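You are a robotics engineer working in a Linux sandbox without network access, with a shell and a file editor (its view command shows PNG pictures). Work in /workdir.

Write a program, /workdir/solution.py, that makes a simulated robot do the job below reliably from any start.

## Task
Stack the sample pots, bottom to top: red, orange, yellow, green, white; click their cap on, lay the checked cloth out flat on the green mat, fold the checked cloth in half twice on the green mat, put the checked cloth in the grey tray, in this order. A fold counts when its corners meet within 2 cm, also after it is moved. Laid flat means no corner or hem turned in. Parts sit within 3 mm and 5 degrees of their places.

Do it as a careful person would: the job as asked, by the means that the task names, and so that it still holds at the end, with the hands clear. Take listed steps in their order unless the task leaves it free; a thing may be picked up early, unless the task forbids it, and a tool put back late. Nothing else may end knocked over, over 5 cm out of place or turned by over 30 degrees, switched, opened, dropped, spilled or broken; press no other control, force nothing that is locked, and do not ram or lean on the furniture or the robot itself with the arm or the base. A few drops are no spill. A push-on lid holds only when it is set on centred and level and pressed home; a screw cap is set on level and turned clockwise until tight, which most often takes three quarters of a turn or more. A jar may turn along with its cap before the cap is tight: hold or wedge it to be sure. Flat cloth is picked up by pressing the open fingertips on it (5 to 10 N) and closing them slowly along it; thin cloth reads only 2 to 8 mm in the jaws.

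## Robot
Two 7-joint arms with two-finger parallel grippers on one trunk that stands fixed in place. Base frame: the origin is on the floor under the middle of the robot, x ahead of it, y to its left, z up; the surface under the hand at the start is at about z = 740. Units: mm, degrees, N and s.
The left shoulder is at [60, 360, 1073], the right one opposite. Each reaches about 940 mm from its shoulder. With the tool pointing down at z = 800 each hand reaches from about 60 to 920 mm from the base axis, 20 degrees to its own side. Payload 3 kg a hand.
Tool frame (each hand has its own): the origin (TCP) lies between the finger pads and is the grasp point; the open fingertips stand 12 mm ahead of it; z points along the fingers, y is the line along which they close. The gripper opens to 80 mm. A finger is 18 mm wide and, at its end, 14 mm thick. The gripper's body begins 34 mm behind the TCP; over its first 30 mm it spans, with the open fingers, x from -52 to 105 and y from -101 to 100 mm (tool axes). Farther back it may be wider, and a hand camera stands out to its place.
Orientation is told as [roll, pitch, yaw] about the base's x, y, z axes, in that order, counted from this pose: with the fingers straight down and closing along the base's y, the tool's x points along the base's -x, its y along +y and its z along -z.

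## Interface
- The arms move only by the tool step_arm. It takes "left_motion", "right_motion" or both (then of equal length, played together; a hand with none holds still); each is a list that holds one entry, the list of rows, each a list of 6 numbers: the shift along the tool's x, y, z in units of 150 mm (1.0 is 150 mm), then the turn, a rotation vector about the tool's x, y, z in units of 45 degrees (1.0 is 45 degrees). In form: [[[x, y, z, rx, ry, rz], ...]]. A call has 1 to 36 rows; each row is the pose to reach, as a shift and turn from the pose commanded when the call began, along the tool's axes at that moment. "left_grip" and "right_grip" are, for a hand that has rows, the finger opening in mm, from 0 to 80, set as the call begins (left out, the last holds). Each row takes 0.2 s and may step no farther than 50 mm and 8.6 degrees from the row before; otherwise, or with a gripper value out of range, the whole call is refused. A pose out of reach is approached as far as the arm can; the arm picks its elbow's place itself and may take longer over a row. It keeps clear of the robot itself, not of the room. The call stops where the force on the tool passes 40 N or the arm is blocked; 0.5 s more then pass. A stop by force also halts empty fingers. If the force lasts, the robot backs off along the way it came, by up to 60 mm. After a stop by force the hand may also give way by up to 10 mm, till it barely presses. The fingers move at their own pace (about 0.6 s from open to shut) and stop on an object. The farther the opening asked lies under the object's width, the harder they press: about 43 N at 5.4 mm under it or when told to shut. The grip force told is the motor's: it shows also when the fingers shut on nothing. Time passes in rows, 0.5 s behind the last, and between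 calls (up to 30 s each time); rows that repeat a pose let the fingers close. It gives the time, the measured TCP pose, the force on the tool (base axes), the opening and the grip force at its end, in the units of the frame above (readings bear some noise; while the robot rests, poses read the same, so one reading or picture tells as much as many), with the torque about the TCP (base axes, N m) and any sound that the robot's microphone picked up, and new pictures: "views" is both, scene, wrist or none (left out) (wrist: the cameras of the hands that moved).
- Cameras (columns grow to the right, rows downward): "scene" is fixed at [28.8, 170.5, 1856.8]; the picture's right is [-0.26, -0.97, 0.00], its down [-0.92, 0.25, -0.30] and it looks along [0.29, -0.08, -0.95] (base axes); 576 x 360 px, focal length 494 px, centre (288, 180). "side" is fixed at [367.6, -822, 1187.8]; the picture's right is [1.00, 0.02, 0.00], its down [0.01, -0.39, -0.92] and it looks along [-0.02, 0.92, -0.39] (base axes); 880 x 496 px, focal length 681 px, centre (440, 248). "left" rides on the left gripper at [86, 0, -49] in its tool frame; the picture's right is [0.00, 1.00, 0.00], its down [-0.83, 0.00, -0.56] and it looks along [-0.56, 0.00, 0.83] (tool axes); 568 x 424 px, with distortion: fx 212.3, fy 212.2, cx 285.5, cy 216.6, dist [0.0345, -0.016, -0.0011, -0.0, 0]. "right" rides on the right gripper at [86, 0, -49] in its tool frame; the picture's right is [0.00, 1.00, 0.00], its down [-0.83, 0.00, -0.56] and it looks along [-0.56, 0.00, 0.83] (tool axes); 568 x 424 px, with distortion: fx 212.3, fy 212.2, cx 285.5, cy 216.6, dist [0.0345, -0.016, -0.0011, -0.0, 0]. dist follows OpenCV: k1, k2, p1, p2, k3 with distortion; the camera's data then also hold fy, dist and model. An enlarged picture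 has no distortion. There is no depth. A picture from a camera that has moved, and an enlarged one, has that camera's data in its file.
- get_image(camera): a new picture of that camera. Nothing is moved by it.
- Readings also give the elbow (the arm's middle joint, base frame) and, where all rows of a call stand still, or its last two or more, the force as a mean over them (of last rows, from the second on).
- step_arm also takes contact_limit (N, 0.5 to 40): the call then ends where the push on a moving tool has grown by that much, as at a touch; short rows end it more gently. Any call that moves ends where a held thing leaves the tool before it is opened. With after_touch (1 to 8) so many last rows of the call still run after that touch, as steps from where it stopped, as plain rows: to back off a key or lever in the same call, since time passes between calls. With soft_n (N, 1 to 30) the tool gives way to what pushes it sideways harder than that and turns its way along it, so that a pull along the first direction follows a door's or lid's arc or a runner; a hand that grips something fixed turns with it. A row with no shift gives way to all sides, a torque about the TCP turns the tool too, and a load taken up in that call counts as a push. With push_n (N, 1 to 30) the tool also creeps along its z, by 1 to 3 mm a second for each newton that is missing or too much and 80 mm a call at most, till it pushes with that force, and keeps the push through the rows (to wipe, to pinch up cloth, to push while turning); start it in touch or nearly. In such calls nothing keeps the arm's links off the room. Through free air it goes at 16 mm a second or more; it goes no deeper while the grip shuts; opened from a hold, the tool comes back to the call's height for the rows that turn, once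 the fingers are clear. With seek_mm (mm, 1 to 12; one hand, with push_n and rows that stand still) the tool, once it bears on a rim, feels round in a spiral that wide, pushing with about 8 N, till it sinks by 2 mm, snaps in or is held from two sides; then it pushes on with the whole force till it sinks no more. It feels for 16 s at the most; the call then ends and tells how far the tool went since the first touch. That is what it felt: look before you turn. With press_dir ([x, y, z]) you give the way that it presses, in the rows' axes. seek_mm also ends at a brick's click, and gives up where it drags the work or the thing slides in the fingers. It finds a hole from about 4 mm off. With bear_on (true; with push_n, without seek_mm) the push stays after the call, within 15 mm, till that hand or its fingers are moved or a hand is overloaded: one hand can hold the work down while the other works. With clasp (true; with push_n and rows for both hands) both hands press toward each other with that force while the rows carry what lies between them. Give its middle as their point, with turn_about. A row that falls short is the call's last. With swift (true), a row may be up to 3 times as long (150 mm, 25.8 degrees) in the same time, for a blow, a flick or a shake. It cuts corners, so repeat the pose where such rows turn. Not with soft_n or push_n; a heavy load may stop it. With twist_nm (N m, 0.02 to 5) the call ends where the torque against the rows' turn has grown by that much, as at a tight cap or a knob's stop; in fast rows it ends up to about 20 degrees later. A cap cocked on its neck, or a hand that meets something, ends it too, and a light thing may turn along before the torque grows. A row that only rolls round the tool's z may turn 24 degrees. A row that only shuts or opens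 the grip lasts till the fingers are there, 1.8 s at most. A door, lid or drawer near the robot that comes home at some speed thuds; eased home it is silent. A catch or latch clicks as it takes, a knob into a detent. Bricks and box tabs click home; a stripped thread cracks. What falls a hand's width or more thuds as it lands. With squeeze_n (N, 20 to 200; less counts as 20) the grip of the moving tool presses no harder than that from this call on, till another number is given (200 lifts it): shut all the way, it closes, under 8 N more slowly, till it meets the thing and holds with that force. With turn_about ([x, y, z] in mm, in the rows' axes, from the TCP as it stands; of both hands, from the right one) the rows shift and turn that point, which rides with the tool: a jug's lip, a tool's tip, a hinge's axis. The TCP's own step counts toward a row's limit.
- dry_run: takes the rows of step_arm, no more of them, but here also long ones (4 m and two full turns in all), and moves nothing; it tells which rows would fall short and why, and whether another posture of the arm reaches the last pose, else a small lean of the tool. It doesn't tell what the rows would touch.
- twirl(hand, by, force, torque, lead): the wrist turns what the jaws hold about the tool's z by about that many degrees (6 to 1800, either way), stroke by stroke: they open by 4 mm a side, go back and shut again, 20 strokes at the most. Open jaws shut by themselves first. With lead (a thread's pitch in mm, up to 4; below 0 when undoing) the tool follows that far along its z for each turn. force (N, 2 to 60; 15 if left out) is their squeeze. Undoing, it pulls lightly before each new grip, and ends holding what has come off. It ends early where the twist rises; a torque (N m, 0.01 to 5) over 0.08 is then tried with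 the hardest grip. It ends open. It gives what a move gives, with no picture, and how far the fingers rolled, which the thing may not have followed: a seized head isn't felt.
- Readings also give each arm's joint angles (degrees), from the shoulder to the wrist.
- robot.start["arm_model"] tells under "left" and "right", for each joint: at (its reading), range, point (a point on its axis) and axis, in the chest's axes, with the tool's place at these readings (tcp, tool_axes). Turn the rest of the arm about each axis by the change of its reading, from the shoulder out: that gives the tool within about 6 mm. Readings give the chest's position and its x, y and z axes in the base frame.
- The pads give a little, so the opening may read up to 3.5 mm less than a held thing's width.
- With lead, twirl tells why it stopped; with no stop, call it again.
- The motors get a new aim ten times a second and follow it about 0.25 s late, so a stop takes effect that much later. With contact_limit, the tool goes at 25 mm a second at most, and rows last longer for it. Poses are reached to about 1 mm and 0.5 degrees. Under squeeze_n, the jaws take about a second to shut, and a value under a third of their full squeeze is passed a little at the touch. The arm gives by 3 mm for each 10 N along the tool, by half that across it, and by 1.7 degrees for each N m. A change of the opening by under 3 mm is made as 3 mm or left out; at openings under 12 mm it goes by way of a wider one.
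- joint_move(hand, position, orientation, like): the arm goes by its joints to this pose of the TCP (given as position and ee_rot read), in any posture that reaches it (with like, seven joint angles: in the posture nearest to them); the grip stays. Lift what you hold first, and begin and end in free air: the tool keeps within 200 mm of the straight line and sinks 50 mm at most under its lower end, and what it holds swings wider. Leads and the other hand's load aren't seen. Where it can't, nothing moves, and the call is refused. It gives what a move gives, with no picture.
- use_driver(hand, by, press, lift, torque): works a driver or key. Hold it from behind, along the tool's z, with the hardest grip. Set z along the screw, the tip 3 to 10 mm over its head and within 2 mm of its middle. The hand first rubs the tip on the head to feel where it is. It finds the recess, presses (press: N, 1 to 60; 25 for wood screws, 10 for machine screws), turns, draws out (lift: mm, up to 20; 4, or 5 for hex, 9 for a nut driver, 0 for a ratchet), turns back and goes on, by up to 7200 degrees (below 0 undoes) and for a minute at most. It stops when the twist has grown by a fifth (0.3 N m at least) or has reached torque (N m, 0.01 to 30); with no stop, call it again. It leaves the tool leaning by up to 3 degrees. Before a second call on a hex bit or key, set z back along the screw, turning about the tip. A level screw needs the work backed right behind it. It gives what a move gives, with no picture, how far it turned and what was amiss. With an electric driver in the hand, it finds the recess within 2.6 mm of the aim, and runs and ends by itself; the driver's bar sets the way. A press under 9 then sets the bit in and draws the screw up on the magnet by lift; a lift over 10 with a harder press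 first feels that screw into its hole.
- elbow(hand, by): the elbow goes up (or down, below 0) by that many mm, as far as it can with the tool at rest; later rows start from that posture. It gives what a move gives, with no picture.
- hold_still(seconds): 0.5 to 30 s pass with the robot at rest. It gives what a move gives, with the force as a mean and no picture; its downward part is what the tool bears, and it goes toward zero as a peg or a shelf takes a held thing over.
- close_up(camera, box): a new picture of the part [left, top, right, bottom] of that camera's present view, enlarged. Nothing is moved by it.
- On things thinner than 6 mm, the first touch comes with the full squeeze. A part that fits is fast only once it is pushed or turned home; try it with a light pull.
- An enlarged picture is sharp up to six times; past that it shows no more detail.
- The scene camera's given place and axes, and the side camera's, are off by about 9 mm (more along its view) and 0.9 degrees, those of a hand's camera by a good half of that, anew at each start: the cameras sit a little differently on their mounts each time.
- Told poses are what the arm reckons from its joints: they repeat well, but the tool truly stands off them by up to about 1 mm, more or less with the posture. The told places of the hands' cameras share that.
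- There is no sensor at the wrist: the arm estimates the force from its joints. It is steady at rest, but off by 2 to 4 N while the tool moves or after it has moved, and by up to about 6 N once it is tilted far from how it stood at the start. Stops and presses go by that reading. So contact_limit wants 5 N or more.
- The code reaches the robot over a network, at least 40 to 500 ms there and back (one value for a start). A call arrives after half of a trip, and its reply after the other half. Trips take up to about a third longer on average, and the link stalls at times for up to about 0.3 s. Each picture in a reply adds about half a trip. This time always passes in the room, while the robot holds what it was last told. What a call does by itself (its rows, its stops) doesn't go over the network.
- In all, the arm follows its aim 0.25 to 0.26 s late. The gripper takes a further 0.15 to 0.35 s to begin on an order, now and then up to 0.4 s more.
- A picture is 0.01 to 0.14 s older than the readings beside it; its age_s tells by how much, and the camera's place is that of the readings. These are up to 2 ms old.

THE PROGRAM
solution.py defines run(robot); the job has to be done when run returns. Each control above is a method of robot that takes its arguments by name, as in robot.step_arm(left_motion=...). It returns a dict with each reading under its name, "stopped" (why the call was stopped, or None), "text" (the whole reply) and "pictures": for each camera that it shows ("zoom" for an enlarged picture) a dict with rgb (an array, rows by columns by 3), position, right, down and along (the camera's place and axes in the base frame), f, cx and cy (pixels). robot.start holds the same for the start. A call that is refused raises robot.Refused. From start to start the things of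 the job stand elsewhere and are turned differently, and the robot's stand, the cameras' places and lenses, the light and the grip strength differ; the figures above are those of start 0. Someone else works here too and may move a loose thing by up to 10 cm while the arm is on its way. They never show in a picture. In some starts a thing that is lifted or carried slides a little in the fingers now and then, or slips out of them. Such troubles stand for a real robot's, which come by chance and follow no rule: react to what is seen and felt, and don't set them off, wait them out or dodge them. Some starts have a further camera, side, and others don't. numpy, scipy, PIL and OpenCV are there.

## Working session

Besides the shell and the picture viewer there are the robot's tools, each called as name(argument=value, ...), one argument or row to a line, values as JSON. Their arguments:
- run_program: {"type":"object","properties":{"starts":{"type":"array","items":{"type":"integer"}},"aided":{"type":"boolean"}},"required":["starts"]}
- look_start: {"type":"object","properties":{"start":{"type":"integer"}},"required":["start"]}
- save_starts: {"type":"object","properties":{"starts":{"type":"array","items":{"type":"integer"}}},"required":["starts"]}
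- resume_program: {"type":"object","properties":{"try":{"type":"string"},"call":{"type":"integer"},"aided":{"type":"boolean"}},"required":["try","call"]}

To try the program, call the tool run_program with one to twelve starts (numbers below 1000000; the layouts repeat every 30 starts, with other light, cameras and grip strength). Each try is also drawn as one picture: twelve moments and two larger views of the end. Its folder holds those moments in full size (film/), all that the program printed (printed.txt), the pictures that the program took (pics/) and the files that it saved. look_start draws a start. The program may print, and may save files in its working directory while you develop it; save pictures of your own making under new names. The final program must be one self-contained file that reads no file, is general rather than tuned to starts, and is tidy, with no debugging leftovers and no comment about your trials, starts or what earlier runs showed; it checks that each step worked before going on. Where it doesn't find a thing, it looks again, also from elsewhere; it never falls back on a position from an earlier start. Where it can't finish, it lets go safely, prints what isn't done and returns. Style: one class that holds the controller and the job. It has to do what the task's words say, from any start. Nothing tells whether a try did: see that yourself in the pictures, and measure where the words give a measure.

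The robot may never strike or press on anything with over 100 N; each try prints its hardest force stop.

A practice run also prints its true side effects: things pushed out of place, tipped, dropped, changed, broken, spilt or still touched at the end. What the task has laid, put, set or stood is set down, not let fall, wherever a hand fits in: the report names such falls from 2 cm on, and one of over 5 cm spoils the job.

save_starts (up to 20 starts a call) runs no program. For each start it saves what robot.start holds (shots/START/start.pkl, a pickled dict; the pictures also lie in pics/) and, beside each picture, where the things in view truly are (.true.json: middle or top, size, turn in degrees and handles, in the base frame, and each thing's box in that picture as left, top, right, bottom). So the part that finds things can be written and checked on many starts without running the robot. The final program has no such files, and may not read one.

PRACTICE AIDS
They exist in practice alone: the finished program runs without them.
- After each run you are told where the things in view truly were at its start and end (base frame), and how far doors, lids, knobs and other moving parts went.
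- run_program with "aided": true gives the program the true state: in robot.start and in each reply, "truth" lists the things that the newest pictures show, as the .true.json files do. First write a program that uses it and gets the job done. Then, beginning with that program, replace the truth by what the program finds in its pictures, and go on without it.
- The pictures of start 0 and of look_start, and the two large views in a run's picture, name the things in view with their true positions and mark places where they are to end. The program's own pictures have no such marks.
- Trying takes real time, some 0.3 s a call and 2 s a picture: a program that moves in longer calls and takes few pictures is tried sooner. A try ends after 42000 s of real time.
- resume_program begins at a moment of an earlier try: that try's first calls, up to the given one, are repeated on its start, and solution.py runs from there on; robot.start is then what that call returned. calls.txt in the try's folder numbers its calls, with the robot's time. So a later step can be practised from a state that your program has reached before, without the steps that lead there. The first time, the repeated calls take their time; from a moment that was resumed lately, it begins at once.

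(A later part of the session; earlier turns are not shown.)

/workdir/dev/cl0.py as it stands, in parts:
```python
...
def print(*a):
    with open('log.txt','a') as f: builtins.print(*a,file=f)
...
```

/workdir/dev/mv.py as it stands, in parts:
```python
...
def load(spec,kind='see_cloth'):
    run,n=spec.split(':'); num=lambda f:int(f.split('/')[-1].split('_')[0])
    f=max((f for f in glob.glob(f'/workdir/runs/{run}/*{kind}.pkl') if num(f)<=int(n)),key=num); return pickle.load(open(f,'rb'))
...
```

```bash
cd /workdir; cat src/d_cloth.py src/h_fold.py src/z_run.py
```

```text
# The cloth, as the points of the table that it covers, one to the square mm

def cloth_coloured(picture, grid):
    """Which points of a grid of mm are near a red check and as red as a white one; the pink checks tell the light."""
    rgb, seen = colours_at(picture, grid)
    red, blue = tints(rgb)
    checked = (cv2.dilate((seen & (red > 0.6) & (blue > -0.6)).astype(np.uint8), disc(30)) > 0) & seen & (blue > -0.6)
    pale = red[checked & (0 < red) & (red < 0.6)]
    return checked & (red > np.percentile(pale, 65) - 0.37) if len(pale) else checked


def find_cloth(picture, middle, edge):
    """The largest patch of cloth colour behind the table's edge, or None."""
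    grid = level_grid(middle + 2 * Z, (330, 400))
    covered = cloth_coloured(picture, grid) & (grid[..., 0] > edge)
    patches = ndimage.label(cv2.morphologyEx(covered.astype(np.uint8), cv2.MORPH_OPEN, disc(2)))[0]
    sizes = np.bincount(patches.ravel(), minlength=2)[1:]
    return grid[ndimage.binary_fill_holes(patches == 1 + sizes.argmax())] if sizes.max() > 8000 else None


def dyed_part(picture, cloth, angle):
    """The checks that are redder than their neighbours along the nearest edge; others may look like a grey ground."""
    offsets = level_grid(0 * Z, (260, 260))
    grid = cloth.mean(0) + offsets @ turn(angle * Z).T
    red = tints(colours_at(picture, grid)[0], 1.5)[0]
    beside = [np.maximum(np.roll(red, 20, axis), np.roll(red, -20, axis)) for axis in (0, 1)]
    dyed = red > 0.09 + np.where(np.abs(offsets) @ (Y - X) > (LONG - SHORT) / 4, *beside)
    within = cKDTree(cloth).query(grid, distance_upper_bound=1)[0] < 1
    return grid[cv2.morphologyEx((dyed & within).astype(np.uint8), cv2.MORPH_OPEN, disc(2)) > 0]


def tip_of(cloth, direction):
    """The tip of the cloth that points farthest in this direction, and the way from it into the cloth."""
    tip = cloth[np.argmax(cloth @ direction)]
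    return tip, unit(cloth[np.linalg.norm(cloth - tip, axis=1) < 40].mean(0) - tip)


def clean_corners(picture, cloth):
    """The cloth's tips as (point, inward, score); a corner that lies open, with checks square to its hems, scores 1."""
    steps = np.arange(3, 59, 2.0)
    along, across = np.meshgrid(steps, steps)
    waves = [wave(2 * np.pi * way.ravel() / CHECK_PERIOD) for way in (along, across) for wave in (np.sin, np.cos)]
    checks = np.linalg.qr(np.transpose(waves - np.mean(waves, axis=1, keepdims=True)))[0]
    found = []
    for direction in range(0, 360, 15):
        tip, inward = tip_of(cloth, heading(direction))
        quarters = np.sum(np.linalg.norm(cloth - tip, axis=1) < 50) / (np.pi / 4 * 50 ** 2)
        for angle in bearing(inward) + np.arange(-8, 9, 4):
            square = tip + along[..., None] * heading(angle - 45) + across[..., None] * heading(angle + 45)
            red = tints(colours_at(picture, square)[0])[0].ravel()
            fit = np.sum((red @ checks) ** 2) / (red.var() * len(red) + 1e-6)
            found.append((tip, heading(angle), fit - 0.5 * abs(quarters - 1.08)))
    found.sort(key=lambda corner: -corner[2])
    return [corner for index, corner in enumerate(found)
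            if all(np.linalg.norm(corner[0] - other[0]) > 30 for other in found[:index])]


def hem_line(cloth, outward):
    """The straight line along the cloth's outermost stretches on this side, as a normal and its product with them."""
    along = np.cross(Z, outward)
    slots = np.round(cloth @ along / 10).astype(int)
    labels = np.unique(slots)
    labels = labels[len(labels) // 10:len(labels) - len(labels) // 10]
    places, reaches = 10.0 * labels, ndimage.maximum(cloth @ outward, slots - slots.min(), labels - slots.min())
    weights = np.ones(len(places))
    for _ in range(6):
        slope, offset = np.polyfit(places, reaches, 1, w=weights)
        weights = 1 / (1 + np.maximum(slope * places + offset - reaches, 0))
    return (outward - slope * along)[:2], offset


def corners_of(cloth):
    """Where the sides of cloth that lies about square to the table meet, by the signs of x and y from its middle."""
    angle = nearest_turn(cv2.minAreaRect(cloth[:, :2].astype(np.float32))[2], 0, 90)
    ends = {x: hem_line(cloth, x * heading(angle)) for x in (1, -1)}
    sides = {y: hem_line(cloth, y * heading(angle + 90)) for y in (1, -1)}
    return {(x, y): at(np.linalg.lstsq(*zip(ends[x], sides[y]), rcond=None)[0], TABLE) for x in ends for y in sides}


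def lie_of(cloth):
    """The middle of the cloth's outline, and its turn."""
    corners = corners_of(cloth)
    return np.mean([*corners.values()], axis=0), bearing(sum(y * corner for (_, y), corner in corners.items())) - 90


def sides_of(cloth):
    """The lengths of the far and the left side, and those of the near and the right side."""
    corners = corners_of(cloth)
    return np.array([[apart(corners[s, 1], corners[s, -1]), apart(corners[1, s], corners[-1, s])] for s in (1, -1)])


def measures(cloth, least, most, filled=0.955):
    """Whether the cloth fills an outline that lies across the table and has sides within these limits."""
    sides = sides_of(cloth)
    return ((least < sides) & (sides < most)).all() and len(cloth) > filled * sides.mean(0).prod()


def dents_of(cloth):
    """Where a corner or hem falls short of the cloth's straight outline, as (depth, point, outward), deepest first."""
    corners = corners_of(cloth)
    rim = [(corner, unit(x * X + y * Y)) for (x, y), corner in corners.items()]
    for sign in (1, -1):
        rim += [(point, sign * X) for point in np.linspace(corners[sign, -1], corners[sign, 1], 28)[2:-2]]
        rim += [(point, sign * Y) for point in np.linspace(corners[-1, sign], corners[1, sign], 24)[2:-2]]
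    depths = cKDTree(cloth[:, :2]).query([point[:2] for point, _ in rim])[0]
    dents = []
    for index in np.argsort(-depths):
        if all(apart(rim[index][0], point) > 45 for _, point, _ in dents):
            dents.append((depths[index], *rim[index]))
    return dents


def lies_flat(cloth, slack):
    return measures(cloth, *FOLDED[0]) and len(cloth) > 0.975 * LONG * SHORT and dents_of(cloth)[0][0] < slack


def corner_frame(cloth, x, y):
    """The corner with these signs, and the ways from it along its two sides."""
    corners = corners_of(cloth)
    return corners[x, y], np.array([unit(corners[-x, y] - corners[x, y]), unit(corners[x, -y] - corners[x, y])])


def check_phases(picture, corner, sides, start=25, periods=2):
    """Where the red stripes lie along the two sides that run from a corner, as the angles of complex numbers."""
    steps = start + np.arange(periods * CHECK_PERIOD)
    red = tints(colours_at(picture, corner + steps[:, None, None] * sides[0] + steps[:, None] * sides[1])[0])[0]
    return np.array([red.mean(1), red.mean(0)]) @ np.exp(2j * np.pi * steps / CHECK_PERIOD)


def stripe_phase(picture, middle, along):
    """Where the red stripes lie round this point along a level direction, as the angle of a complex number."""
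    steps = np.arange(CHECK_PERIOD) - CHECK_PERIOD / 2
    patch = middle + steps[:, None, None] * along + np.arange(-4, 5)[:, None] * np.cross(Z, along)
    return tints(colours_at(picture, patch)[0])[0].mean(1) @ np.exp(2j * np.pi * steps / CHECK_PERIOD)


def stripe_border(picture, middle, along):
    """The nearest point on a border between stripes along a level direction; the cloth's middle lines are such."""
    return middle + along * check_shift(stripe_phase(picture, middle + 2 * Z, along) ** 2, -1) / 2


def check_shift(phases, reference, about=0):
    """How far the checks are shifted along both sides, taking the shift that is nearest to what is expected."""
    return nearest_turn(np.angle(phases / reference) * CHECK_PERIOD / (2 * np.pi), about, CHECK_PERIOD)


def shortfall(picture, corner, sides, reference):
    """How far the top layer's corner lies from this one, told by the phases that its checks had on the flat cloth."""
    rough = check_shift(check_phases(picture, corner, sides), reference, 12)
    return np.linalg.norm(rough + check_shift(check_phases(picture, corner + rough @ sides, sides, 8, 1), reference))


def upright_grid(corner):
    """Points on the upright plane through the top corner of folded cloth; rows run up and columns along x."""
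    return corner + [-4, -6, 12] + level_grid(0 * Z, (12, 21)) @ [Z, X, Y]


def corner_height(picture, corner):
    """How high up the cloth at this corner is brighter than the tray's wall beside it."""
    light = np.log(colours_at(picture, upright_grid(corner))[0][..., 0] + 6.0)
    covered = light[:, 20:].max(1) > np.median(light[:, :14], axis=1) + 0.3
    return np.argmin([*ndimage.maximum_filter1d(covered, 3), False]) - 2


def lies_across(cloth):
    """Whether the cloth reaches as far across the table, and as far along it, as if its long hems ran across."""
    depth, width = np.ptp(cloth @ turn(lie_of(cloth)[1] * Z), axis=0)[:2]
    return SHORT - 40 < depth < SHORT + 28 < width < LONG + 40


def far_tips(cloth):
    """The (point, inward) far corners of cloth that lies about square to the table, for both hands."""
    ways = {hand: heading(lie_of(cloth)[1] + 45 * SIDE[hand]) for hand in HANDS}
    return {hand: (cloth[cloth @ way > (cloth @ way).max() - 5].mean(0), -way) for hand, way in ways.items()}


def near_tip(cloth, side):
    """How far the near corner on this side reaches along its diagonal, and the way out of the cloth there."""
    corner, sides = corner_frame(cloth, -1, side)
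    outward = -unit(sides.sum(0))
    diagonal = cloth[np.abs((cloth - corner) @ np.cross(Z, outward)) < 4]
    return corner + (np.max((diagonal - corner) @ outward, initial=-60) + 2) * outward, outward


def far_long_hem(corners):
    """The (point, inward) corners of a long hem that lies open on the cloth's far side, for both hands, or None."""
    for left, right in permutations([corner for corner in corners if corner[2] > 0.45], 2):
        hem = left[0] - right[0]
        square = bearing(hem) + 90
        skews = nearest_turn(np.array([bearing(left[1]) - 45, bearing(right[1]) + 45]) - square, 0, 360)
        if SHORT + 20 < np.linalg.norm(hem) < LONG + 15 and abs(square - 180) < 25 and np.abs(skews).max() < 32:
            return {"left": left[:2], "right": right[:2]}
    return None


    # Folding and putting away

    def take_crease(self, poses, width, ajar=None):
        """Gathers the cloth under these poses into a ridge, and eases the jaws to free what is caught under the tips."""
        for _ in range(3):
            self.hover(poses, grip=width, squeeze_n=200)
            self.gather({hand: (*pose, 0 * X) for hand, pose in poses.items()}, width, ajar=ajar)
            shut = {hand: pose for hand, pose in poses.items() if hand != ajar}
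            self.set_grip(shut, 0, rest=3, pressing=True)
            self.move({hand: (point + 6 * Z, axes) for hand, (point, axes) in shut.items()}, squeeze_n=200)
            for hand in shut:
                self.regrip(hand)
            if all(map(self.holds_cloth, shut)):
                return
            poses = {hand: pose for hand, pose in poses.items() if not self.holds_cloth(hand)}
        raise Setback("the cloth could not be pinched up")

    def catch_ridge(self, poses, spot, across):
        """Draws the right hand's ridge across the cloth, and closes the left hand on it where it rises at this spot.

        Pressing there gathers the upper layer alone; the lower one follows it into the jaws only while the cloth
        slides over the mat. Returns how far the cloth was drawn.
        """
        def flanks(picture, middle):
            return np.array([stripe_phase(picture, middle + 62 * way + 5 * Z, -way) for way in (along, -along)])

        def draw(**options):
            shifts = {"left": np.clip(np.diff(drawn_in) / 2, -8, 8) * along + 14 * Z, "right": (22 + pull / 3) * Z}
            self.travel({hand: (point + shifts[hand] - pull * across, axes) for hand, (point, axes) in poses.items()},
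                        step=6, **options)

        along = np.cross(across, Z)
        flat, drawn_in, pull = flanks(self.view, spot), np.zeros(2), 0
        draw()
        for opening in 5 * [44.0] + [37.0, 31.0, 25.0, 19.0, 13.0]:
            if opening < 44 or drawn_in.sum() < 22:
                pull += 8
                draw(left_grip=opening)
                drawn_in = check_shift(flanks(self.picture("left"), spot - pull * across), flat, np.maximum(drawn_in, 10))
        self.travel({"left": self.shifted("left", -4 * Z)})
        self.set_grip(["left"], 0, rest=3)
        if self.opening("left") < TWO_LAYERS:
            raise Setback("the ridge did not reach the left hand")
        return -pull * across

    def hang_and_trail(self, poses, hang, angle, goal):
        """Lifts the crease that was taken at these poses until both halves hang together, and lays them at the goal.

        The halves hang down this far, and the crease faces along the angle. They are drawn up over the table's near
        edge, so that no corner is set down on its tip and tucked under.
        """
        middle, spin = at(np.mean([point for point, _ in poses.values()], axis=0), TABLE), turn(-angle * Z)

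        def through(*stations):
            return {hand: [(at((x, goal[1]), TABLE + height) + spin @ (point - middle), pointed(spin @ axes, -X, lean))
                           for x, height, lean in stations] for hand, (point, axes) in poses.items()}

        beyond = self.edge - 38
        self.carry({hand: (point + (hang + 30) * Z, axes) for hand, (point, axes) in poses.items()}, step=20)
        self.carry(through((beyond + 190, hang + 30, 25), (beyond, hang + 20, 45), (beyond, hang - 55, 45)), step=25, rest=2)
        self.carry(through((goal[0] - hang, hang - 55, 40), (goal[0], 20, 27)), step=15)
        self.set_grip(poses, 22)
        self.move(through((goal[0] + 25, 45, 27)), step=5, grip=22)
        self.let_go(*poses)
        self.park("right")
        self.folds, self.smoothings, self.lays = self.folds + 1, 0, 0

    def fold_first(self, cloth):
        """The near hem may be wavy, so its middle is told by the stripe that runs to it from the far hem's middle."""
        self.phases = {signs: check_phases(self.view, *corner_frame(cloth, *signs)) for signs in (TOP_CORNER, (1, 1))}
        corners, angle = corners_of(cloth), lie_of(cloth)[1]
        far, near = ((corners[x, 1] + corners[x, -1]) / 2 - 19 * x * heading(angle) for x in (1, -1))
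        along = heading(angle + 90)
        far = stripe_border(self.view, far, along)
        near = near + check_shift(*(stripe_phase(self.view, spot, along) for spot in (near, far))) * along
        angle = bearing(far - near)
        poses = {hand: (tcp_over(spot, tool()), tool(angle)) for hand, spot in zip(HANDS, (far, near))}
        goal = self.bed + [5, -20, 0]
        self.take_crease(poses, 42)
        self.hang_and_trail(poses, LONG / 2 - 20, angle - 90, goal + (LONG / 4 - 30) * X)
        self.slide(goal, tool(), goal, tool(-70))

    def fold_second(self, cloth):
        """The crease is so short that the hands have to lean apart."""
        corners = corners_of(cloth)
        free, joined = ((corners[1, y] + corners[-1, y]) / 2 for y in (1, -1))
        across, angle = unit(free - joined), bearing(free - joined) - 90
        free, joined = (stripe_border(self.view, spot, heading(angle)) for spot in (free - 16 * across, joined + 18 * across))
        grips = {"left": (free, tool(angle - 90, -12)), "right": (joined - 10 * across, tool(angle + 90, -7))}
        poses = {hand: (tcp_over(*grip), grip[1]) for hand, grip in grips.items()}
        self.take_crease(poses, 46, ajar="left")
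        shift = self.catch_ridge(poses, grips["left"][0], across)
        self.hang_and_trail({hand: (point + shift, axes) for hand, (point, axes) in poses.items()}, SHORT / 2 - 20, angle,
                            at((self.bed[0], max(self.by_tray[1], 150)), TABLE))

    @property
    def by_tray(self):
        """Where the folded cloth lies before it goes into the tray."""
        return at((self.tray[0][0] - 170, max(self.tray[0][1] + 272, self.mat[1] - 168)), TABLE)

    def corners_meet(self, cloth, slack):
        """Whether the corners of the top layer are as good as at those of the folded cloth's outline."""
        frames = {signs: corner_frame(cloth, *signs) for signs in list(self.phases)[:3 - self.folds]}
        return all(shortfall(self.view, corner + 6 * self.folds * Z, sides, self.phases[signs]) < slack
                   for signs, (corner, sides) in frames.items())

    def put_in_tray(self, cloth):
        """Takes the cloth where both folds meet, so that no layer can slide, and trails it over the rim."""
        self.park("left")
        self.locate_tray()
        corners = corners_of(cloth)
        inward = unit(corners[TOP_CORNER] - corners[1, -1])
        self.pinch({"right": (corners[1, -1], inward)}, LAYING, 34, roll=2.5)
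        middle, angle, _ = self.tray
        end = at(middle - 93 * heading(angle + 124), TABLE + TRAY_FLOOR + 20)

        def over_tray(*stations):
            return [(end + before * heading(angle + 136) + height * Z, tool(angle + 45)) for before, height in stations]

        lift = [self.shifted("right", 15 * inward + 50 * Z), self.shifted("right", 80 * Z)]
        self.carry({"right": lift + over_tray((225, 72))}, step=15)
        self.carry({"right": over_tray((120, 72), (65, 55), (25, 36), (-16, 26), (0, 0))}, step=8)
        self.set_grip(["right"], 34)
        self.move({"right": over_tray((0, 24), (-20, 28), (-20, 120))}, step=10, grip=34)

    def cloth_in_tray(self):
        """The cloth, which lies in the tray or over its rim."""
        floor = at(self.tray[0], TABLE + TRAY_FLOOR)
        for station in ([-25, 100, 290], [60, -20, 300]):
            self.travel({"right": [self.raised("right", 990), (floor + station, tool(0, 15))]}, grip=80)
            cloth = self.see_cloth("right", floor)
            if cloth is not None and outside(cloth, *self.tray).min() < -40:
                return dyed_part(self.view, cloth, self.tray[1])
        raise Setback("the cloth was not found")

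    def take_from_tray(self, cloth):
        inner = cloth[outside(cloth, *self.tray) < outside(cloth, *self.tray).min() + 30].mean(0)
        spot = self.tray[0] + np.clip(inner - self.tray[0], -55, 55)
        point = tcp_over(at(spot, TABLE + TRAY_FLOOR), tool())
        self.take_crease({"right": (point, tool())}, 70)
        self.carry({"right": self.raised("right", 1180)}, step=20)
        self.put_down()
        self.park("right")

    def corner_stands_up(self, corner):
        """Looks at the top corner in the tray from low down."""
        self.travel({"right": [(corner + [10, -130, height], tool(90, -35)) for height in (200, 90)]}, step=25)
        return corner_height(self.close_up("right", self.picture("right"), upright_grid(corner)), corner) > 14

    def settle_in_tray(self, cloth):
        """Smooths the top corner, and uncurls it if the fold has leeway for that; tells whether all then lies well."""
        corner, sides = corner_frame(cloth, *TOP_CORNER)
        corner, outward = corner + TRAY_FLOOR * Z, -unit(sides.sum(0))
        if outside(corner, *self.tray) > 5:
            return False
        self.smooth("right", corner + max(0, outside(corner, *self.tray) + 14) * sides.sum(0), outward, 14)
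        cloth = self.cloth_in_tray()
        if not self.lies_stowed(cloth):
            return False
        if not self.corner_stands_up(corner):
            return True
        if not self.corners_meet(cloth, 9) or outside(corner, *self.tray) > -14:
            return False
        self.uncurl("right", corner - 8 * outward + 7 * Z, outward, depth=0.6)
        return self.lies_stowed(self.cloth_in_tray()) and not self.corner_stands_up(corner)

    def check_tray(self):
        """Tells whether the cloth lies folded in the tray; if it is there but not so, it goes back on the mat."""
        self.put_down()
        self.park("left")
        if self.folds == 2 and self.settle_in_tray(self.cloth_in_tray()):
            return True
        self.folds = 0
        self.take_from_tray(self.cloth_in_tray())
        return False

    def lies_stowed(self, cloth):
        return (measures(cloth, (190, 160), (226, 200), 0.35) and self.corners_meet(cloth, 14)
                and outside(cloth, *self.tray).max() < 10)

    def tend_cloth(self):
        """Looks at the cloth and does the next thing that it needs; tells whether it then lies folded in the tray."""
        cloth = self.overview()
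        if cloth is None or np.median(outside(cloth, *self.tray)) < 0:
            return self.check_tray()
        middle, angle = lie_of(cloth)
        if not self.folds:
            # A dent that outlasts smoothing and laying anew is a pucker in the hem, not a part that is turned in.
            slack = 7.5 if self.smoothings < 2 else np.interp(self.lays, [2, 7], [11.5, 18])
            if self.holds_cloth("right") or not lies_flat(cloth, slack):
                self.spread(cloth)
            elif apart(middle, self.bed) > 30 or outside(cloth, self.mat, 0, MAT).max() > 0:
                self.drag(cloth, self.bed)
            elif self.inspections:
                self.flatten_corners(cloth)
            else:
                self.fold_first(cloth)
        elif not measures(cloth, *FOLDED[self.folds]) or not self.corners_meet(cloth, 15):
            self.shake_out(cloth)
        elif self.folds == 1:
            self.fold_second(cloth)
        elif not self.smoothings:
            self.smoothings = 1
            self.smooth("left", corners_of(cloth)[TOP_CORNER], heading(angle + 135), 14)
        elif apart(middle, self.by_tray) > 14 or abs(angle) > 6:
            self.drag(cloth, self.by_tray)
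        else:
            self.put_in_tray(cloth)
            return self.check_tray()
        return False

    def fold_cloth(self):
        for _ in range(STEPS):
            try:
                if self.tend_cloth():
                    return
            except Setback:
                self.clear_hands()
        raise GiveUp("the cloth did not come to lie as it should")

    # The whole job

    def clear_hands(self):
        self.put_down()
        for hand in HANDS[::-1]:
            self.move({hand: self.berth(hand)})
            self.untwist(hand)

    def run(self):
        to_do = ["stacking and capping the pots", "laying out and folding the cloth, and putting it in the tray"]
        try:
            self.get_bearings()
            for step in (self.stack_pots, self.fold_cloth):
                step()
                self.clear_hands()
                del to_do[0]
        except (GiveUp, Setback, self.robot.Refused) as reason:
            print(f"Stopped, because {reason}. Not done: {'; '.join(to_do)}.")
            self.clear_hands()


def run(robot):
    Job(robot).run()
```

```bash
cd /workdir; cat src/g_spread.py; cat dev/dbg.py; cat dev/mk.sh dev/v.sh
```

```text
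    # Handling the cloth

    @property
    def edge(self):
        """The x of the table's near edge."""
        return self.mat[0] - MAT[0] / 2 - MARGIN

    @property
    def bed(self):
        """The handiest place for the middle of the flat cloth that is on the mat and leaves room beside the tray."""
        lane = np.clip(HANDY[1], max(self.mat[1] - 62, self.tray[0][1] + TRAY[1] / 2 + LONG / 2 + 52), self.mat[1] + 50)
        return at((max(HANDY[0], self.mat[0] - 8), lane), TABLE)

    def see_cloth(self, hand, middle):
        """The cloth round this middle, or None; the close view that it is found in is kept."""
        self.view = self.picture(hand)
        cloth = find_cloth(self.view, middle, self.edge)
        if cloth is None:
            return None
        self.view = self.close_up(hand, self.view, cloth[::20])
        return find_cloth(self.view, middle, self.edge)

    def overview(self):
        """The cloth on the mat, or None."""
        for station in ([62, 0, 390], [120, -150, 390]):
            self.travel({"left": [self.raised("left", 880), (self.mat + station, tool(0, 24))]})
            self.untwist("left")
            cloth = self.see_cloth("left", self.mat)
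            if cloth is not None:
                self.corners = clean_corners(self.view, cloth)
                return cloth
        return None

    def edge_shift(self, hand, edge, inward):
        """The way from where the cloth's edge is expected to where it is seen, along the line that runs inward."""
        grid = at(edge, TABLE + 3) + level_grid(0 * Z, (70, 50)) @ turn(bearing(-inward) * Z).T
        bare = cloth_coloured(self.picture(hand), grid)[40:110, 44:57].mean(1) < 0.5
        if bare[0] or not bare.any():
            raise Setback("the cloth's edge is not where it was")
        return (30.25 - bare.argmax()) * inward

    def holds_cloth(self, hand):
        return 0.6 < self.opening(hand) < 25 and self.state[hand + "_gripper_force"] > 2

    def grips_weakly(self, hand):
        return self.state[hand + "_gripper_force"] < 12

    def regrip(self, hand):
        self.set_grip([hand], self.opening(hand) + 4, squeeze_n=200, pressing=True)
        self.set_grip([hand], 0, rest=3, pressing=True)

    def hover(self, poses, **options):
        """Brings hands over these poses, clear of the cloth."""
        self.travel({hand: [self.raised(hand, 850), (at(point, 850), axes)] for hand, (point, axes) in poses.items()},
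                    **options)
        for hand, (point, axes) in poses.items():
            if apart(self.place(hand), point) > 6 or np.linalg.norm(turn_between(self.pose(hand)[1], axes)) > 6:
                raise Setback(f"the {hand} hand does not reach the cloth")

    def press(self, poses, depth):
        """Lowers the fingertips on to what lies under these poses, and then that much deeper."""
        self.travel({hand: (point + 14 * Z, axes) for hand, (point, axes) in poses.items()}, step=25)
        pressed = {}
        for hand, (point, axes) in poses.items():
            self.move({hand: (point - 7 * Z, axes)}, step=1.5, contact_limit=5, pressing=True)
            softness = np.interp(apart(point, SHOULDER[hand]), [300, 420, 570, 800], [0.6, 1, 1, 1.4])
            pressed[hand] = at(point, self.place(hand)[2] - depth * softness), axes
        self.move(pressed, step=1.5, pressing=True)
        return pressed

    def gather(self, poses, width, creep=0.0, ajar=None):
        """Presses the open fingertips on the cloth and closes them slowly, easing off if they catch on the mat.

        The poses are (point, axes, inward); for each mm that the jaws close, the hands creep that far inward.
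        The hand that is to stay ajar closes only a little.
        """
        pressed, relief = self.press({hand: pose[:2] for hand, pose in poses.items()}, 3), 0
        for opening in [*np.linspace(width, 13, int(width / 5) - 1)[1:], 0]:
            ways = {hand: (point + (width - max(opening, 6)) * creep * poses[hand][2] + relief * Z, axes)
                    for hand, (point, axes) in pressed.items()}
            grips = {hand + "_grip": float(max(opening, width - 14) if hand == ajar else opening) for hand in poses}
            if "limit" in (self.move(ways, pressing=True, **grips) or ""):
                relief += 3

    def straddle(self, edges, hold, bite, roll):
        """Hovers over (point, inward) edges; returns the poses with one finger on the mat and one a bite inside."""
        poses = {}
        for hand, (edge, inward) in edges.items():
            axes, skew = jaws_along(hand, edge, inward, hold)
            across = turn(skew * Z) @ inward
            axes = pointed(axes, across, roll)
            inner = at(edge, TABLE) + bite * unit(inward + across)
            if outside(inner - across * (bite + GAP + 14), *self.tray) < 10:
                raise Setback("there is no room for a finger beside the tray")
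            poses[hand] = tcp_over(inner - across * (bite + GAP) / 2, axes), axes, across
        self.hover({hand: pose[:2] for hand, pose in poses.items()}, grip=bite + GAP, squeeze_n=200)
        return {hand: (point + self.edge_shift(hand, *edges[hand]), *rest) for hand, (point, *rest) in poses.items()}

    def pinch(self, edges, hold, bite=BITE, roll=1.5, creep=0.5):
        """Pinches up the cloth at (point, inward) edges."""
        for bite in bite + np.array([0, 4, 8]):
            self.gather(self.straddle(edges, hold, bite, roll), bite + GAP, creep)
            self.set_grip(edges, 0, squeeze_n=20, pressing=True)
            for hand in filter(self.grips_weakly, edges):
                self.regrip(hand)
            edges = {hand: edge for hand, edge in edges.items() if not self.holds_cloth(hand)}
            if not edges:
                return
        raise Setback("the cloth could not be pinched up")

    def carry(self, ways, **options):
        """A move of hands that hold the cloth."""
        self.travel(ways, grip=0, **options)
        if not all(self.holds_cloth(hand) for hand in ways):
            raise Setback("the cloth slipped out of a hand")

    def let_go(self, *hands):
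        self.set_grip(hands, 40)
        self.move({hand: self.raised(hand, 880) for hand in hands}, grip=40)

    def unroll(self, goals, flap):
        """Sets the held flaps of this length down and strokes them out to their (point, outward) goals."""
        axes = {hand: jaws_along(hand, *goal, LAYING)[0] for hand, goal in goals.items()}

        def through(*stations):
            return {hand: [(tcp_over(point + (along - flap) * outward + height * Z, axes[hand]), axes[hand])
                           for along, height in stations] for hand, (point, outward) in goals.items()}

        self.carry(through((0, 5)), step=12)
        self.set_grip(goals, 15)
        self.move(through((10, 5), (16, 9), (flap + 7, 9), (flap + 7, PAT)), step=5, grip=15, rest=2)
        self.move(through((flap + 7, 17)))
        self.let_go(*goals)

    def put_down(self):
        """Trails whatever a hand still holds down on to the mat, and lets go."""
        holding = [hand for hand in HANDS if self.holds_cloth(hand) and self.place(hand)[2] > TABLE + 25]
        if holding:
            for hand in HANDS:
                if hand not in holding:
                    self.let_go(hand)
                    self.move({hand: self.berth(hand)})
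            axes = {hand: tool() for hand in HANDS}
            ways = self.abreast(260 if len(holding) > 1 else 180, axes, [(-100, 300, 0), (70, 45, 0)])
            for _ in range(3):
                if not self.move({hand: [self.raised(hand, 950), *ways[hand]] for hand in holding}, step=30):
                    break
            self.misses += map(self.place, holding)
        self.let_go(*HANDS)

    def smooth(self, hand, point, outward, height):
        """Strokes a corner or hem outward with the shut fingertips, and pats down the crease that a pinch has left."""
        out = point - SHOULDER[hand]
        axes = tool(nearest_turn(bearing(outward), bearing(out), 90), np.interp(apart(out, 0 * X), [320, 420], [20, 0]))
        start, end = (tcp_over(point - reach * outward, axes) for reach in (60, 16))
        self.hover({hand: (start, axes)}, grip=0)
        self.travel({hand: (start + 20 * Z, axes)}, step=25)
        self.travel({hand: [(spot, axes) for spot in (start + height * Z, end + height * Z, end + PAT * Z)]},
                    step=6, rest=2)
        self.travel({hand: self.raised(hand, 850)})

    def uncurl(self, hand, tip, outward, depth=1.5):
        """Bends back a corner that curls up from a pinch, by gathering it into a low ridge and spreading that again."""
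        axes = jaws_along(hand, tip, outward, {hand: (0, 0)})[0]

        def pose(inset, height):
            return tcp_over(tip - inset * outward + height * Z, axes), axes

        self.hover({hand: pose(100, 0)}, grip=32, squeeze_n=200)
        self.travel({hand: pose(100, 16)}, step=25)
        self.travel({hand: [pose(95, 6), pose(24, 6), pose(24, PAT)]}, step=7)
        self.move({hand: pose(24, -5)}, step=0.7, contact_limit=5, pressing=True)
        softness = np.interp(apart(tip, SHOULDER[hand]), [270, 400], [0.65, 1])
        height = self.place(hand)[2] - pose(24, 0)[0][2] - depth * softness
        for opening in (26, 20, 13, 32):
            if "limit" in (self.move({hand: pose(40 - opening / 2, height)}, grip=opening, pressing=True) or ""):
                break
        self.travel({hand: self.raised(hand, 850)})

    def slide(self, start, axes, end, end_axes):
        """Bears lightly on the cloth with the left hand's fingertips, and takes it along over the mat."""
        poses = {"left": (tcp_over(start, axes), axes)}
        self.hover(poses, grip=76)
        height = self.press(poses, 0.7)["left"][0][2]
        self.travel({"left": (at(tcp_over(end, end_axes), height), end_axes)}, step=10, pressing=True)

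    def drag(self, cloth, goal):
        """Slides the cloth until it lies square, with its middle at the goal."""
        middle, angle = lie_of(cloth)
        spin, ahead = turn(-angle * Z), 0.2 * sides_of(cloth).min() * unit(goal - middle)
        self.slide(middle + ahead, spin.T @ tool(0, 8), goal + spin @ ahead, tool(0, 8))

    # Spreading the cloth

    def best_corner(self, hand, holder=None):
        """The best of the corners last seen, if possible the one at a long hem's length from the hand that holds on."""
        def rated(corner):
            point, inward, score = corner
            axes, skew = jaws_along(hand, point, inward, CASTING)
            wrist, reach = point - WRIST * axes[:, 2], apart(point, SHOULDER[hand])
            excesses = [0, 310 - reach, (420 - reach) / 7, apart(wrist, SHOULDER[hand]) - 770, abs(skew) / 3,
                        outside(point, self.mat + 30 * X, 0, MAT + [100, -20])]
            if holder:
                excesses.append(240 - apart(point, self.place(holder)))
            if holder == "left":
                arm = self.place("left") - SHOULDER["left"]
                excesses.append(170 + (wrist - SHOULDER["left"]) @ unit(np.cross(Z, arm)))
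            return point, inward, score - max(excesses) / 60 - 0.3 * sum(apart(point, miss) < 40 for miss in self.misses)

        def worth(corner):
            point, inward, score = corner
            if not holder:
                return score + point @ heading(110) / 1000
            off_hem = abs(nearest_turn(bearing(self.place(holder) - point) - bearing(inward), 0, 360)) - 45
            return min(score, 0.55 + score / 10) - abs(apart(point, self.place(holder)) - LONG + 30) / 800 - abs(off_hem) / 150

        return max(map(rated, self.corners), key=worth)

    def pinch_corner(self, hand, corner):
        self.misses.append(corner[0])
        self.pinch({hand: corner[:2]}, CASTING, creep=0)
        self.misses = []

    def cast(self, yaw, length):
        """Lifts the cloth, which hangs down this far from the left hand, and casts it out over the mat."""
        tip, way = self.mat + [-105, -235, 0], heading(53)
        start, *swing = [(tip + length * (along * way + height * Z) + 50 * Z, tool(yaw)) for along, height in CAST]
        self.park("right")
        self.carry({"left": [self.raised("left", 900), (at(start[0], 1295), start[1]), start]}, rest=4)
        self.carry({"left": swing}, step=SWIFT, rest=1)

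    def take_second_corner(self):
        """Casts the cloth from the corner in the left hand until another lies open for the right hand."""
        length = np.hypot(LONG, SHORT)
        for yaw, enough in ((20, 0.62), (80, 0.55), (-30, 0.45), (50, 0.0)):
            self.cast(yaw, length)
            self.travel({"right": (self.mat + [20, -230, 290], tool(0, 15))})
            cloth = self.see_cloth("right", self.mat)
            if cloth is None:
                length = SHORT
                continue
            self.corners = clean_corners(self.view, cloth)
            corner = self.best_corner("right", "left")
            if corner[2] > enough:
                return self.pinch_corner("right", corner)
            if length < SHORT - 20:
                break
            length = np.clip(apart(cloth, self.place("left")).max() + 40, SHORT - 50, np.hypot(LONG, SHORT))
        self.misses = [self.place("left")]
        self.let_go("left")
        raise Setback("no second corner came to lie open")

    def abreast(self, span, axes, stations):
        """Ways for both hands, this far apart across the mat, through (x from the bed, height, lean) stations.

        An arm is slow when it is stretched out, so the right hand leans over where the bed is far from its shoulder.
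        """
        axes = {**axes, "right": pointed(axes["right"], np.maximum(self.bed - HANDY, 0), np.degrees(1 / WRIST))}
        return {hand: [(self.bed + [x, SIDE[hand] * span / 2, height], pointed(axes[hand], X, lean))
                       for x, height, lean in stations] for hand in HANDS}

    def stretch(self, widest, axes):
        """Lifts the cloth that both hands hold and draws it taut; returns how far apart they then are."""
        span = np.clip(apart(*map(self.place, HANDS)), 290, min(widest, 460)) - 20
        self.carry(self.abreast(span, axes, [(50, 210, 0), (-70, 440, 0)]), step=35)
        self.move(self.abreast(widest, axes, [(-70, 440, 0)]), step=3, contact_limit=6)
        return apart(*map(self.place, HANDS))

    def fling(self, span, axes, hang, hem):
        """Flings the cloth away from the robot, and draws it back over the mat to near the hem's x from the bed."""
        top = hang + 45
        start, *swing, end = [(hem + along, height, lean) for along, height, lean in (
            (100, top, 0), (190, top, 7), (280, top, 14), (370, top, 20), (280, top - 50, 15), (120, 50, 0), (45, 32, 0))]
        self.carry(self.abreast(span, axes, [start]), rest=3)
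        self.carry(self.abreast(span, axes, swing), step=SWIFT, rest=1)
        self.carry(self.abreast(span, axes, [end]), step=20)

    def change_corners(self):
        """Gives the free left hand a corner, so that if possible a long hem is between the hands."""
        corner = self.best_corner("left", "right")
        if self.span > WIDEST - 10 and apart(corner[0], self.place("right")) < SHORT - 15:
            dropped = min(self.corners, key=lambda other: apart(other[0], self.misses[0]))
            self.let_go("right")
            self.pinch({"left": dropped[:2], "right": corner[:2]}, CASTING, creep=0)
        else:
            self.pinch_corner("left", corner)

    def fling_by_corners(self):
        """Flings the cloth open from two corners; the right hand keeps its hold."""
        if self.holds_cloth("right") and self.flings < 4:
            self.change_corners()
        else:
            self.let_go("right")
            self.park("right")
            self.pinch_corner("left", self.best_corner("left"))
            self.take_second_corner()
            self.flings = 0
        axes = {"left": tool(90, 15), "right": pointed(tool(), Y, 15)}
        self.span = self.stretch(WIDEST, axes)
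        hang = np.interp(self.span, [SHORT - 10, SHORT + 10, LONG + 10, LONG + 50], [LONG, SHORT, SHORT, 290])
        self.fling(self.span - 25, axes, hang, -200)
        self.misses = [self.place("left")]
        self.let_go("left")
        self.flings += 2 if LONG - 8 < self.span < WIDEST - 3 else 1

    def lay_by_hem(self, corners, hem=-185):
        """Takes the far corners, flings the cloth out so that it turns over, and lays them down on the near side."""
        self.pinch(corners, LAYING)
        axes = {"left": tool(48, 15), "right": tool(130)}
        span = self.stretch(LONG - 2 ** 0.5 * BITE, axes)
        self.fling(span - 8, axes, SHORT, hem)
        reach = span / 2 + (BITE - 3) / 2 ** 0.5
        self.unroll({hand: (self.bed + [hem, side * reach, 0], unit(side * Y - X)) for hand, side in SIDE.items()}, BITE - 3)
        self.park("right")
        self.smoothings, self.inspections, cloth = 0, 2, self.overview()
        if cloth is not None and lies_across(cloth):
            for side in (1, -1):
                self.uncurl("left", *near_tip(cloth, side))

    def spread(self, cloth):
        """Does the next thing that this cloth needs to come to lie flat."""
        corners, share = far_long_hem(self.corners), len(cloth) / (LONG * SHORT)
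        if measures(cloth, *SPREAD) and not self.holds_cloth("right"):
            dents = [dent for dent in dents_of(cloth)[:4] if dent[0] >= 7.5]
            if self.smoothings < 2 and dents and dents[0][0] < 30:
                self.smoothings += 1
                for _, point, outward in dents:
                    self.smooth("left", point, outward, 9 - 2 * self.smoothings)
                return
            corners = far_tips(cloth)
        elif corners is None and share > 0.72 and lies_across(cloth):
            corners = far_tips(cloth)
        ready = corners is not None and share > 0.6
        self.lays += ready
        if not ready or self.lays % 6 == 0:
            return self.fling_by_corners()
        self.let_go("right")
        tip = corners["right"][0]
        if outside(tip, *self.tray) < 36 or apart(tip, SHOULDER["right"]) > 795:
            self.park("right")
            goal = max(HANDY[0] + 145, self.edge + SHORT + 15), self.bed[1] - LONG / 2 + 10
            self.drag(cloth, lie_of(cloth)[0] + at(goal, tip[2]) - tip)
        else:
            self.lay_by_hem(corners)

    def flatten_corners(self, cloth):
        """Uncurls the corners that stand up, which seem to reach out farther when seen from the other side."""
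        middle, angle = lie_of(cloth)
        self.travel({hand: (middle + [45, 215 * side, 325], pointed(tool(0, 15), -side * Y, 15))
                     for hand, side in SIDE.items()})
        seen = {side: self.see_cloth(hand, self.mat) for hand, side in SIDE.items()}
        self.park("right")
        if any(view is None for view in seen.values()):
            raise Setback("the cloth is not where it was")
        curled = []
        for x, y in corners_of(cloth):
            outward = turn(angle * Z) @ unit(x * X + y * Y)
            if (seen[-y] @ outward).max() - (seen[y] @ outward).max() > (3.8 if (x, y) == TOP_CORNER else 5.5):
                curled.append((at(tip_of(seen[y], outward)[0], TABLE) + 3 * outward, outward))
        self.inspections = self.inspections - 1 if curled else 0
        for tip, outward in curled:
            self.uncurl("left", tip, outward)

    def shake_out(self, cloth):
        """Lifts badly folded cloth by its top layer alone, near a free corner, so that it falls open."""
        corner, sides = corner_frame(cloth, 1 if self.folds == 1 else -1, 1)
        self.folds = 0
        self.take_crease({"left": (tcp_over(corner + 70 * sides.sum(0), tool()), tool())}, 50)
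        self.cast(20, LONG)
        self.let_go("left")


# ---- development only
import builtins, pickle, time, re, traceback, sys
np.set_printoptions(precision=1,suppress=True,linewidth=200)
def log(*a):
    with open('log.txt','a') as f: builtins.print(*a,file=f)
class Spy:
    def __init__(s,r):
        s.r=r; s.start=r.start; s.Refused=r.Refused; s.truth={}; s.n=0; s.t=0; s.note(r.start)
    def note(s,o):
        for t in o.get('truth') or []: s.truth[t['name']+('_top' if 'top' in t else '')]=t
    def cloth(s):
        t=s.truth.get('checked cloth')
        if not t: return ''
        c=np.array(t['own_corners']); d=sorted(int(np.linalg.norm(c[i]-c[k])) for i in range(4) for k in range(i))
        return f"{c.astype(int).tolist()} {t['lies_open']} top{t['top_z']:.0f} d{d}"
    def __getattr__(s,name):
        def f(**k):
            o=getattr(s.r,name)(**k); s.n+=1; s.note(o)
            fr=sys._getframe(1); names=[]
            while fr and len(names)<2:
                if fr.f_code.co_name not in('move','travel','set_grip','<dictcomp>','<listcomp>','w'): names.append(fr.f_code.co_name)
                fr=fr.f_back
            if 'left_position' in o and name!='dry_run':
                s.t=o['time_s']
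                hs=[h for h in HANDS if h+'_motion' in k or k.get('hand')==h]
                ex=[l for l in o['text'].split('\n') if not l.startswith(('left_','right_','time_s','chest','left joints','right joints'))]
                ex=re.sub(r'the force on the tool changed by as much.*|; the commanded pose is now the measured one|\(the readings are from after the stop\)|approached as far as the arm can|stops so far[^N]*N','',' '.join(ex))
                log(f"#{s.n} {o['time_s']} {'<'.join(names)}",*[f"{h[0]}{np.array(o[h+'_position'])} {np.array(o[h+'_ee_rot'])} F{o[h+'_force'][2]} o{o[h+"_opening"]} g{o[h+"_gripper_force"]:.0f} j3={o[h+'_joint angles'][2]:.0f}" for h in hs],ex)
            return o
        return f
def keep(job,name,obj):
    pickle.dump((obj,dict(job.robot.truth),job.mat,{h:job.pose(h) for h in HANDS}),open(f'{job.robot.n:03d}_{name}.pkl','wb'))
_picture=Job.picture
def picture(self,hand,box=None):
    p=_picture(self,hand,box); self.first=getattr(self,"first",None) or p; keep(self,[n for n in (sys._getframe(k).f_code.co_name for k in (1,2)) if n!="close_up"][0],p); return p
Job.picture=picture
def shot(j,name,p,half,cam='side'):
    pic=j.robot.start['pictures'].get(cam) if 'pictures' in j.robot.start else None
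    if pic is None:
        try: pic=list(j.robot.get_image(camera=cam)['pictures'].values())[0]; j.robot.start.setdefault('pictures',{})[cam]=pic
        except Exception: return
    (u,v),_=project(pic,p); r=half*pic['f']/((p-pic['position'])@np.array(pic['along'])); hh,ww=pic['rgb'].shape[:2]
    o=j.robot.close_up(camera=cam,box=[int(max(0,u-r)),int(max(0,v-r)),int(min(ww,u+r)),int(min(hh,v+r))])
    cv2.imwrite(f'{j.robot.n:03d}_{name}.png',list(o['pictures'].values())[0]['rgb'][...,::-1]); log('shot',name,j.robot.cloth())
def jaws(j,name,h,box=(225,190,345,290)):
    o=j.robot.close_up(camera=h,box=list(box)); cv2.imwrite(f'{j.robot.n:03d}_{name}.png',o['pictures']['zoom']['rgb'][...,::-1])
def peek(j,name):
    if j.robot.truth:
        h=min(HANDS,key=lambda h:j.place(h)[2]); o=j.robot.get_image(camera=h); cv2.imwrite(f'{j.robot.n:03d}_{name}.png',o['pictures'][h]['rgb'][...,::-1]); log('peek',name,j.place(h).astype(int),j.robot.cloth())

def spy_on(name,before=None,after=None):
    f=getattr(Job,name)
    def w(self,*a,**k):
        if before: before(self,*a,**k)
        r=f(self,*a,**k)
        if after: after(self,r,*a,**k)
        return r
    setattr(Job,name,w)
def tell(j,cloth,tag='cloth'):
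    if cloth is None: log(tag,0,'none',j.robot.cloth())
    else: log(tag, round(len(cloth)/LONG/SHORT,3), sides_of(cloth).T.ravel().astype(int), round(len(cloth)/sides_of(cloth).mean(0).prod(),3), [int(d[0]) for d in dents_of(cloth)[:3]], j.robot.cloth())
for n in 'take_second_corner shake_out fling_by_corners smooth drag fold_first fold_second put_in_tray take_from_tray fold_cloth'.split():
    spy_on(n,lambda j,*a,n=n,**k:log('DO',n))
spy_on('lay_by_hem',lambda j,hem:log('DO','lay' if far_long_hem(j.corners) else 'tips'))
spy_on('see_cloth',after=lambda j,r,*a:tell(j,r))
spy_on('cloth_in_tray',after=lambda j,r:tell(j,r,'intray'))
spy_on('stretch',after=lambda j,r,*a:log('span',r))
spy_on('edge_shift',after=lambda j,r,h,e,i:log('edge',h,round(r@i,1)))
spy_on('lower_part',after=lambda j,r,*a:log('short',round(r,1)))
spy_on('sight',after=lambda j,r,n,top,a,**k:log('sight',n,r[0]-top,round(r[1],1)))
spy_on('click_cap',after=lambda j,r,*a:log('click',r))
spy_on('check_tray',after=lambda j,r:log('DONE' if r else 'REDO',j.robot.t))
spy_on('get_bearings',after=lambda j,r:log('STATE',f"j.mat=np.array({j.mat.round(2).tolist()}); j.mount={{h:np.array(v) for h,v in { {h:v.round(3).tolist() for h,v in j.mount.items()} }.items()}}"))
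spy_on('locate_tray',after=lambda j,r:log('STATE',f"j.tray=(np.array({j.tray[0].round(1).tolist()}),{j.tray[1]},TRAY)"))
LIMIT=1e9
def overdue(j):
    if j.robot.t>LIMIT: raise GiveUp('practice time is over')
spy_on('tend_cloth',overdue)
Setback.__init__=lambda s,m:(log('SETBACK',m),Exception.__init__(s,m))[1]
GiveUp.__init__=lambda s,m:(log('GIVEUP',m),Exception.__init__(s,m))[1]
_cs=check_shift
def check_shift(p,r,about=0):
    o=_cs(p,r,about)
    if sys._getframe(1).f_code.co_name in ('catch_ridge','fold_first'): log('drawn',o)
    return o
_sf=shortfall
def shortfall(*a):
    o=_sf(*a); log('shortfall',round(o,1)); return o
spy_on('pinch',lambda j,e,h,*a,**k:h is CASTING and len(e)==2 and log('DO','swap'))
spy_on('hang_and_trail',lambda j,*a:(log('jaws',j.opening('left'),j.opening('right')),peek(j,'pinched')))
spy_on('carry',after=lambda j,r,*a,**k:k.get('step')==25 and peek(j,'hang'))
def vary(**choices):
    def pick(j,*a):
        rng=np.random.default_rng(int(j.robot.t*10))
        for k,v in choices.items(): globals()[k]=v[rng.integers(len(v))]; log('jaws',k,globals()[k])
    return pick

spy_on('uncurl',lambda j,t,o:log('DO','u',t))
Job.cloth_in_tray0=Job.cloth_in_tray
spy_on('flatten_corners',lambda j,*a:log('DO','insp'))
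def second_view(j,r):
    if r is None or j.folds!=2: return
    c,s=corner_frame(r,-1,1); out=-unit(s.sum(0))
    j.move({'right':(c+30*out+95*Z,tool(bearing(-out),-8))}); keep(j,'second_view',_picture(j,'right',[205,140,365,290])); j.move({'right':j.raised('right',950)})
# usage: sh dev/mk.sh <<EOF  (run function on stdin)
cd /workdir; cat src/[a-y]_*.py dev/dbg.py - > solution.py; python3 -m py_compile solution.py && rm -rf __pycache__
# usage: v.sh labfile statedir 'python line'
cd /workdir; (cat dev/$1.py; sh dev/hd.sh runs/$2; echo "    $3") | sh dev/mk.sh
```

```bash
cd /workdir; cat dev/mv.py | head -40; ls runs/181_start22 | head -60; cat > /tmp/v.py <<'E'
import sys; sys.path.insert(0,'/workdir/dev')
from mv import *
T=[]
for n in (115,117,119,121,123):
    p,_,mat,_=pickle.load(open(f'/workdir/runs/181_start22/{n}_locate_parts.pkl','rb')); T.append(cv2.resize(p['rgb'][...,::-1],(560,415))); print(p['rgb'].shape,p['position'],mat)
T.append(T[0]*0)
cv2.imwrite('/workdir/pics/m.png',np.vstack([np.hstack(T[:3]),np.hstack(T[3:])]))
E
python3 /tmp/v.py
```

```text
# usage: mv.py out run:call ... : rectified cloth views with mask outline
import sys,glob,pickle
exec(''.join(open(f).read() for f in sorted(glob.glob('/workdir/src/[a-d]_*.py'))))
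_fc=find_cloth
find_cloth=lambda p,m:_fc(p,m,m[0]-250)
def load(spec,kind='see_cloth'):
    run,n=spec.split(':'); num=lambda f:int(f.split('/')[-1].split('_')[0])
    f=max((f for f in glob.glob(f'/workdir/runs/{run}/*{kind}.pkl') if num(f)<=int(n)),key=num); return pickle.load(open(f,'rb'))
if __name__=='__main__':
  tiles=[]
  for s in sys.argv[2:]:
    pic,_,mat,_=load(s); c=find_cloth(pic,mat); mid=at(c.mean(0).round(),742); g=level_grid(mid,(240,260),0.7); rgb=colours_at(pic,g)[0].copy()
    m=(cKDTree(c[:,:2]).query(g[...,:2],distance_upper_bound=1)[0]<0.9).astype(np.uint8)
    cv2.drawContours(rgb,cv2.findContours(m,cv2.RETR_LIST,cv2.CHAIN_APPROX_NONE)[0],-1,(0,255,255),1)
    tiles.append(rgb[::-1,::-1,::-1])
  cv2.imwrite(sys.argv[1],np.vstack([np.hstack(tiles[i:i+2]) for i in range(0,len(tiles),2)]))
002_get_bearings.pkl
004_get_bearings.pkl
006_get_bearings.pkl
008_get_bearings.pkl
010_get_bearings.pkl
013_get_bearings.pkl
015_get_bearings.pkl
017_get_bearings.pkl
020_locate_tray.pkl
022_locate_parts.pkl
024_sight.pkl
035_sight.pkl
037_locate_parts.pkl
049_locate_parts.pkl
051_locate_parts.pkl
053_sight.pkl
060_sight.pkl
066_sight.pkl
068_locate_parts.pkl
070_sight.pkl
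077_sight.pkl
083_sight.pkl
085_locate_parts.pkl
087_sight.pkl
094_sight.pkl
104_locate_parts.pkl
106_sight.pkl
115_locate_parts.pkl
117_locate_parts.pkl
119_locate_parts.pkl
121_locate_parts.pkl
123_locate_parts.pkl
125_stand_up_pot.pkl
127_stand_up_pot.pkl
131_locate_parts.pkl
133_locate_parts.pkl
135_locate_parts.pkl
137_locate_parts.pkl
139_locate_parts.pkl
141_stand_up_pot.pkl
143_stand_up_pot.pkl
147_locate_parts.pkl
149_locate_parts.pkl
151_locate_parts.pkl
153_locate_parts.pkl
155_locate_parts.pkl
157_stand_up_pot.pkl
159_stand_up_pot.pkl
163_locate_parts.pkl
165_locate_parts.pkl
167_locate_parts.pkl
169_locate_parts.pkl
171_locate_parts.pkl
173_stand_up_pot.pkl
175_stand_up_pot.pkl
179_locate_parts.pkl
181_locate_parts.pkl
183_locate_parts.pkl
185_locate_parts.pkl
187_locate_parts.pkl
(421, 568, 3) [ 422.40176763 -121.87363116 1123.70109373] [495.6013736  295.74291049 740.        ]
(421, 568, 3) [ 602.70295448 -162.27380589 1123.299389  ] [495.6013736  295.74291049 740.        ]
(421, 568, 3) [ 402.10239311   78.32541385 1123.19687329] [495.6013736  295.74291049 740.        ]
(421, 568, 3) [ 342.10509262 -191.57244968 1123.90232668] [495.6013736  295.74291049 740.        ]
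(421, 568, 3) [ 663.00365308 -192.27386537 1122.99852083] [495.6013736  295.74291049 740.        ]
```

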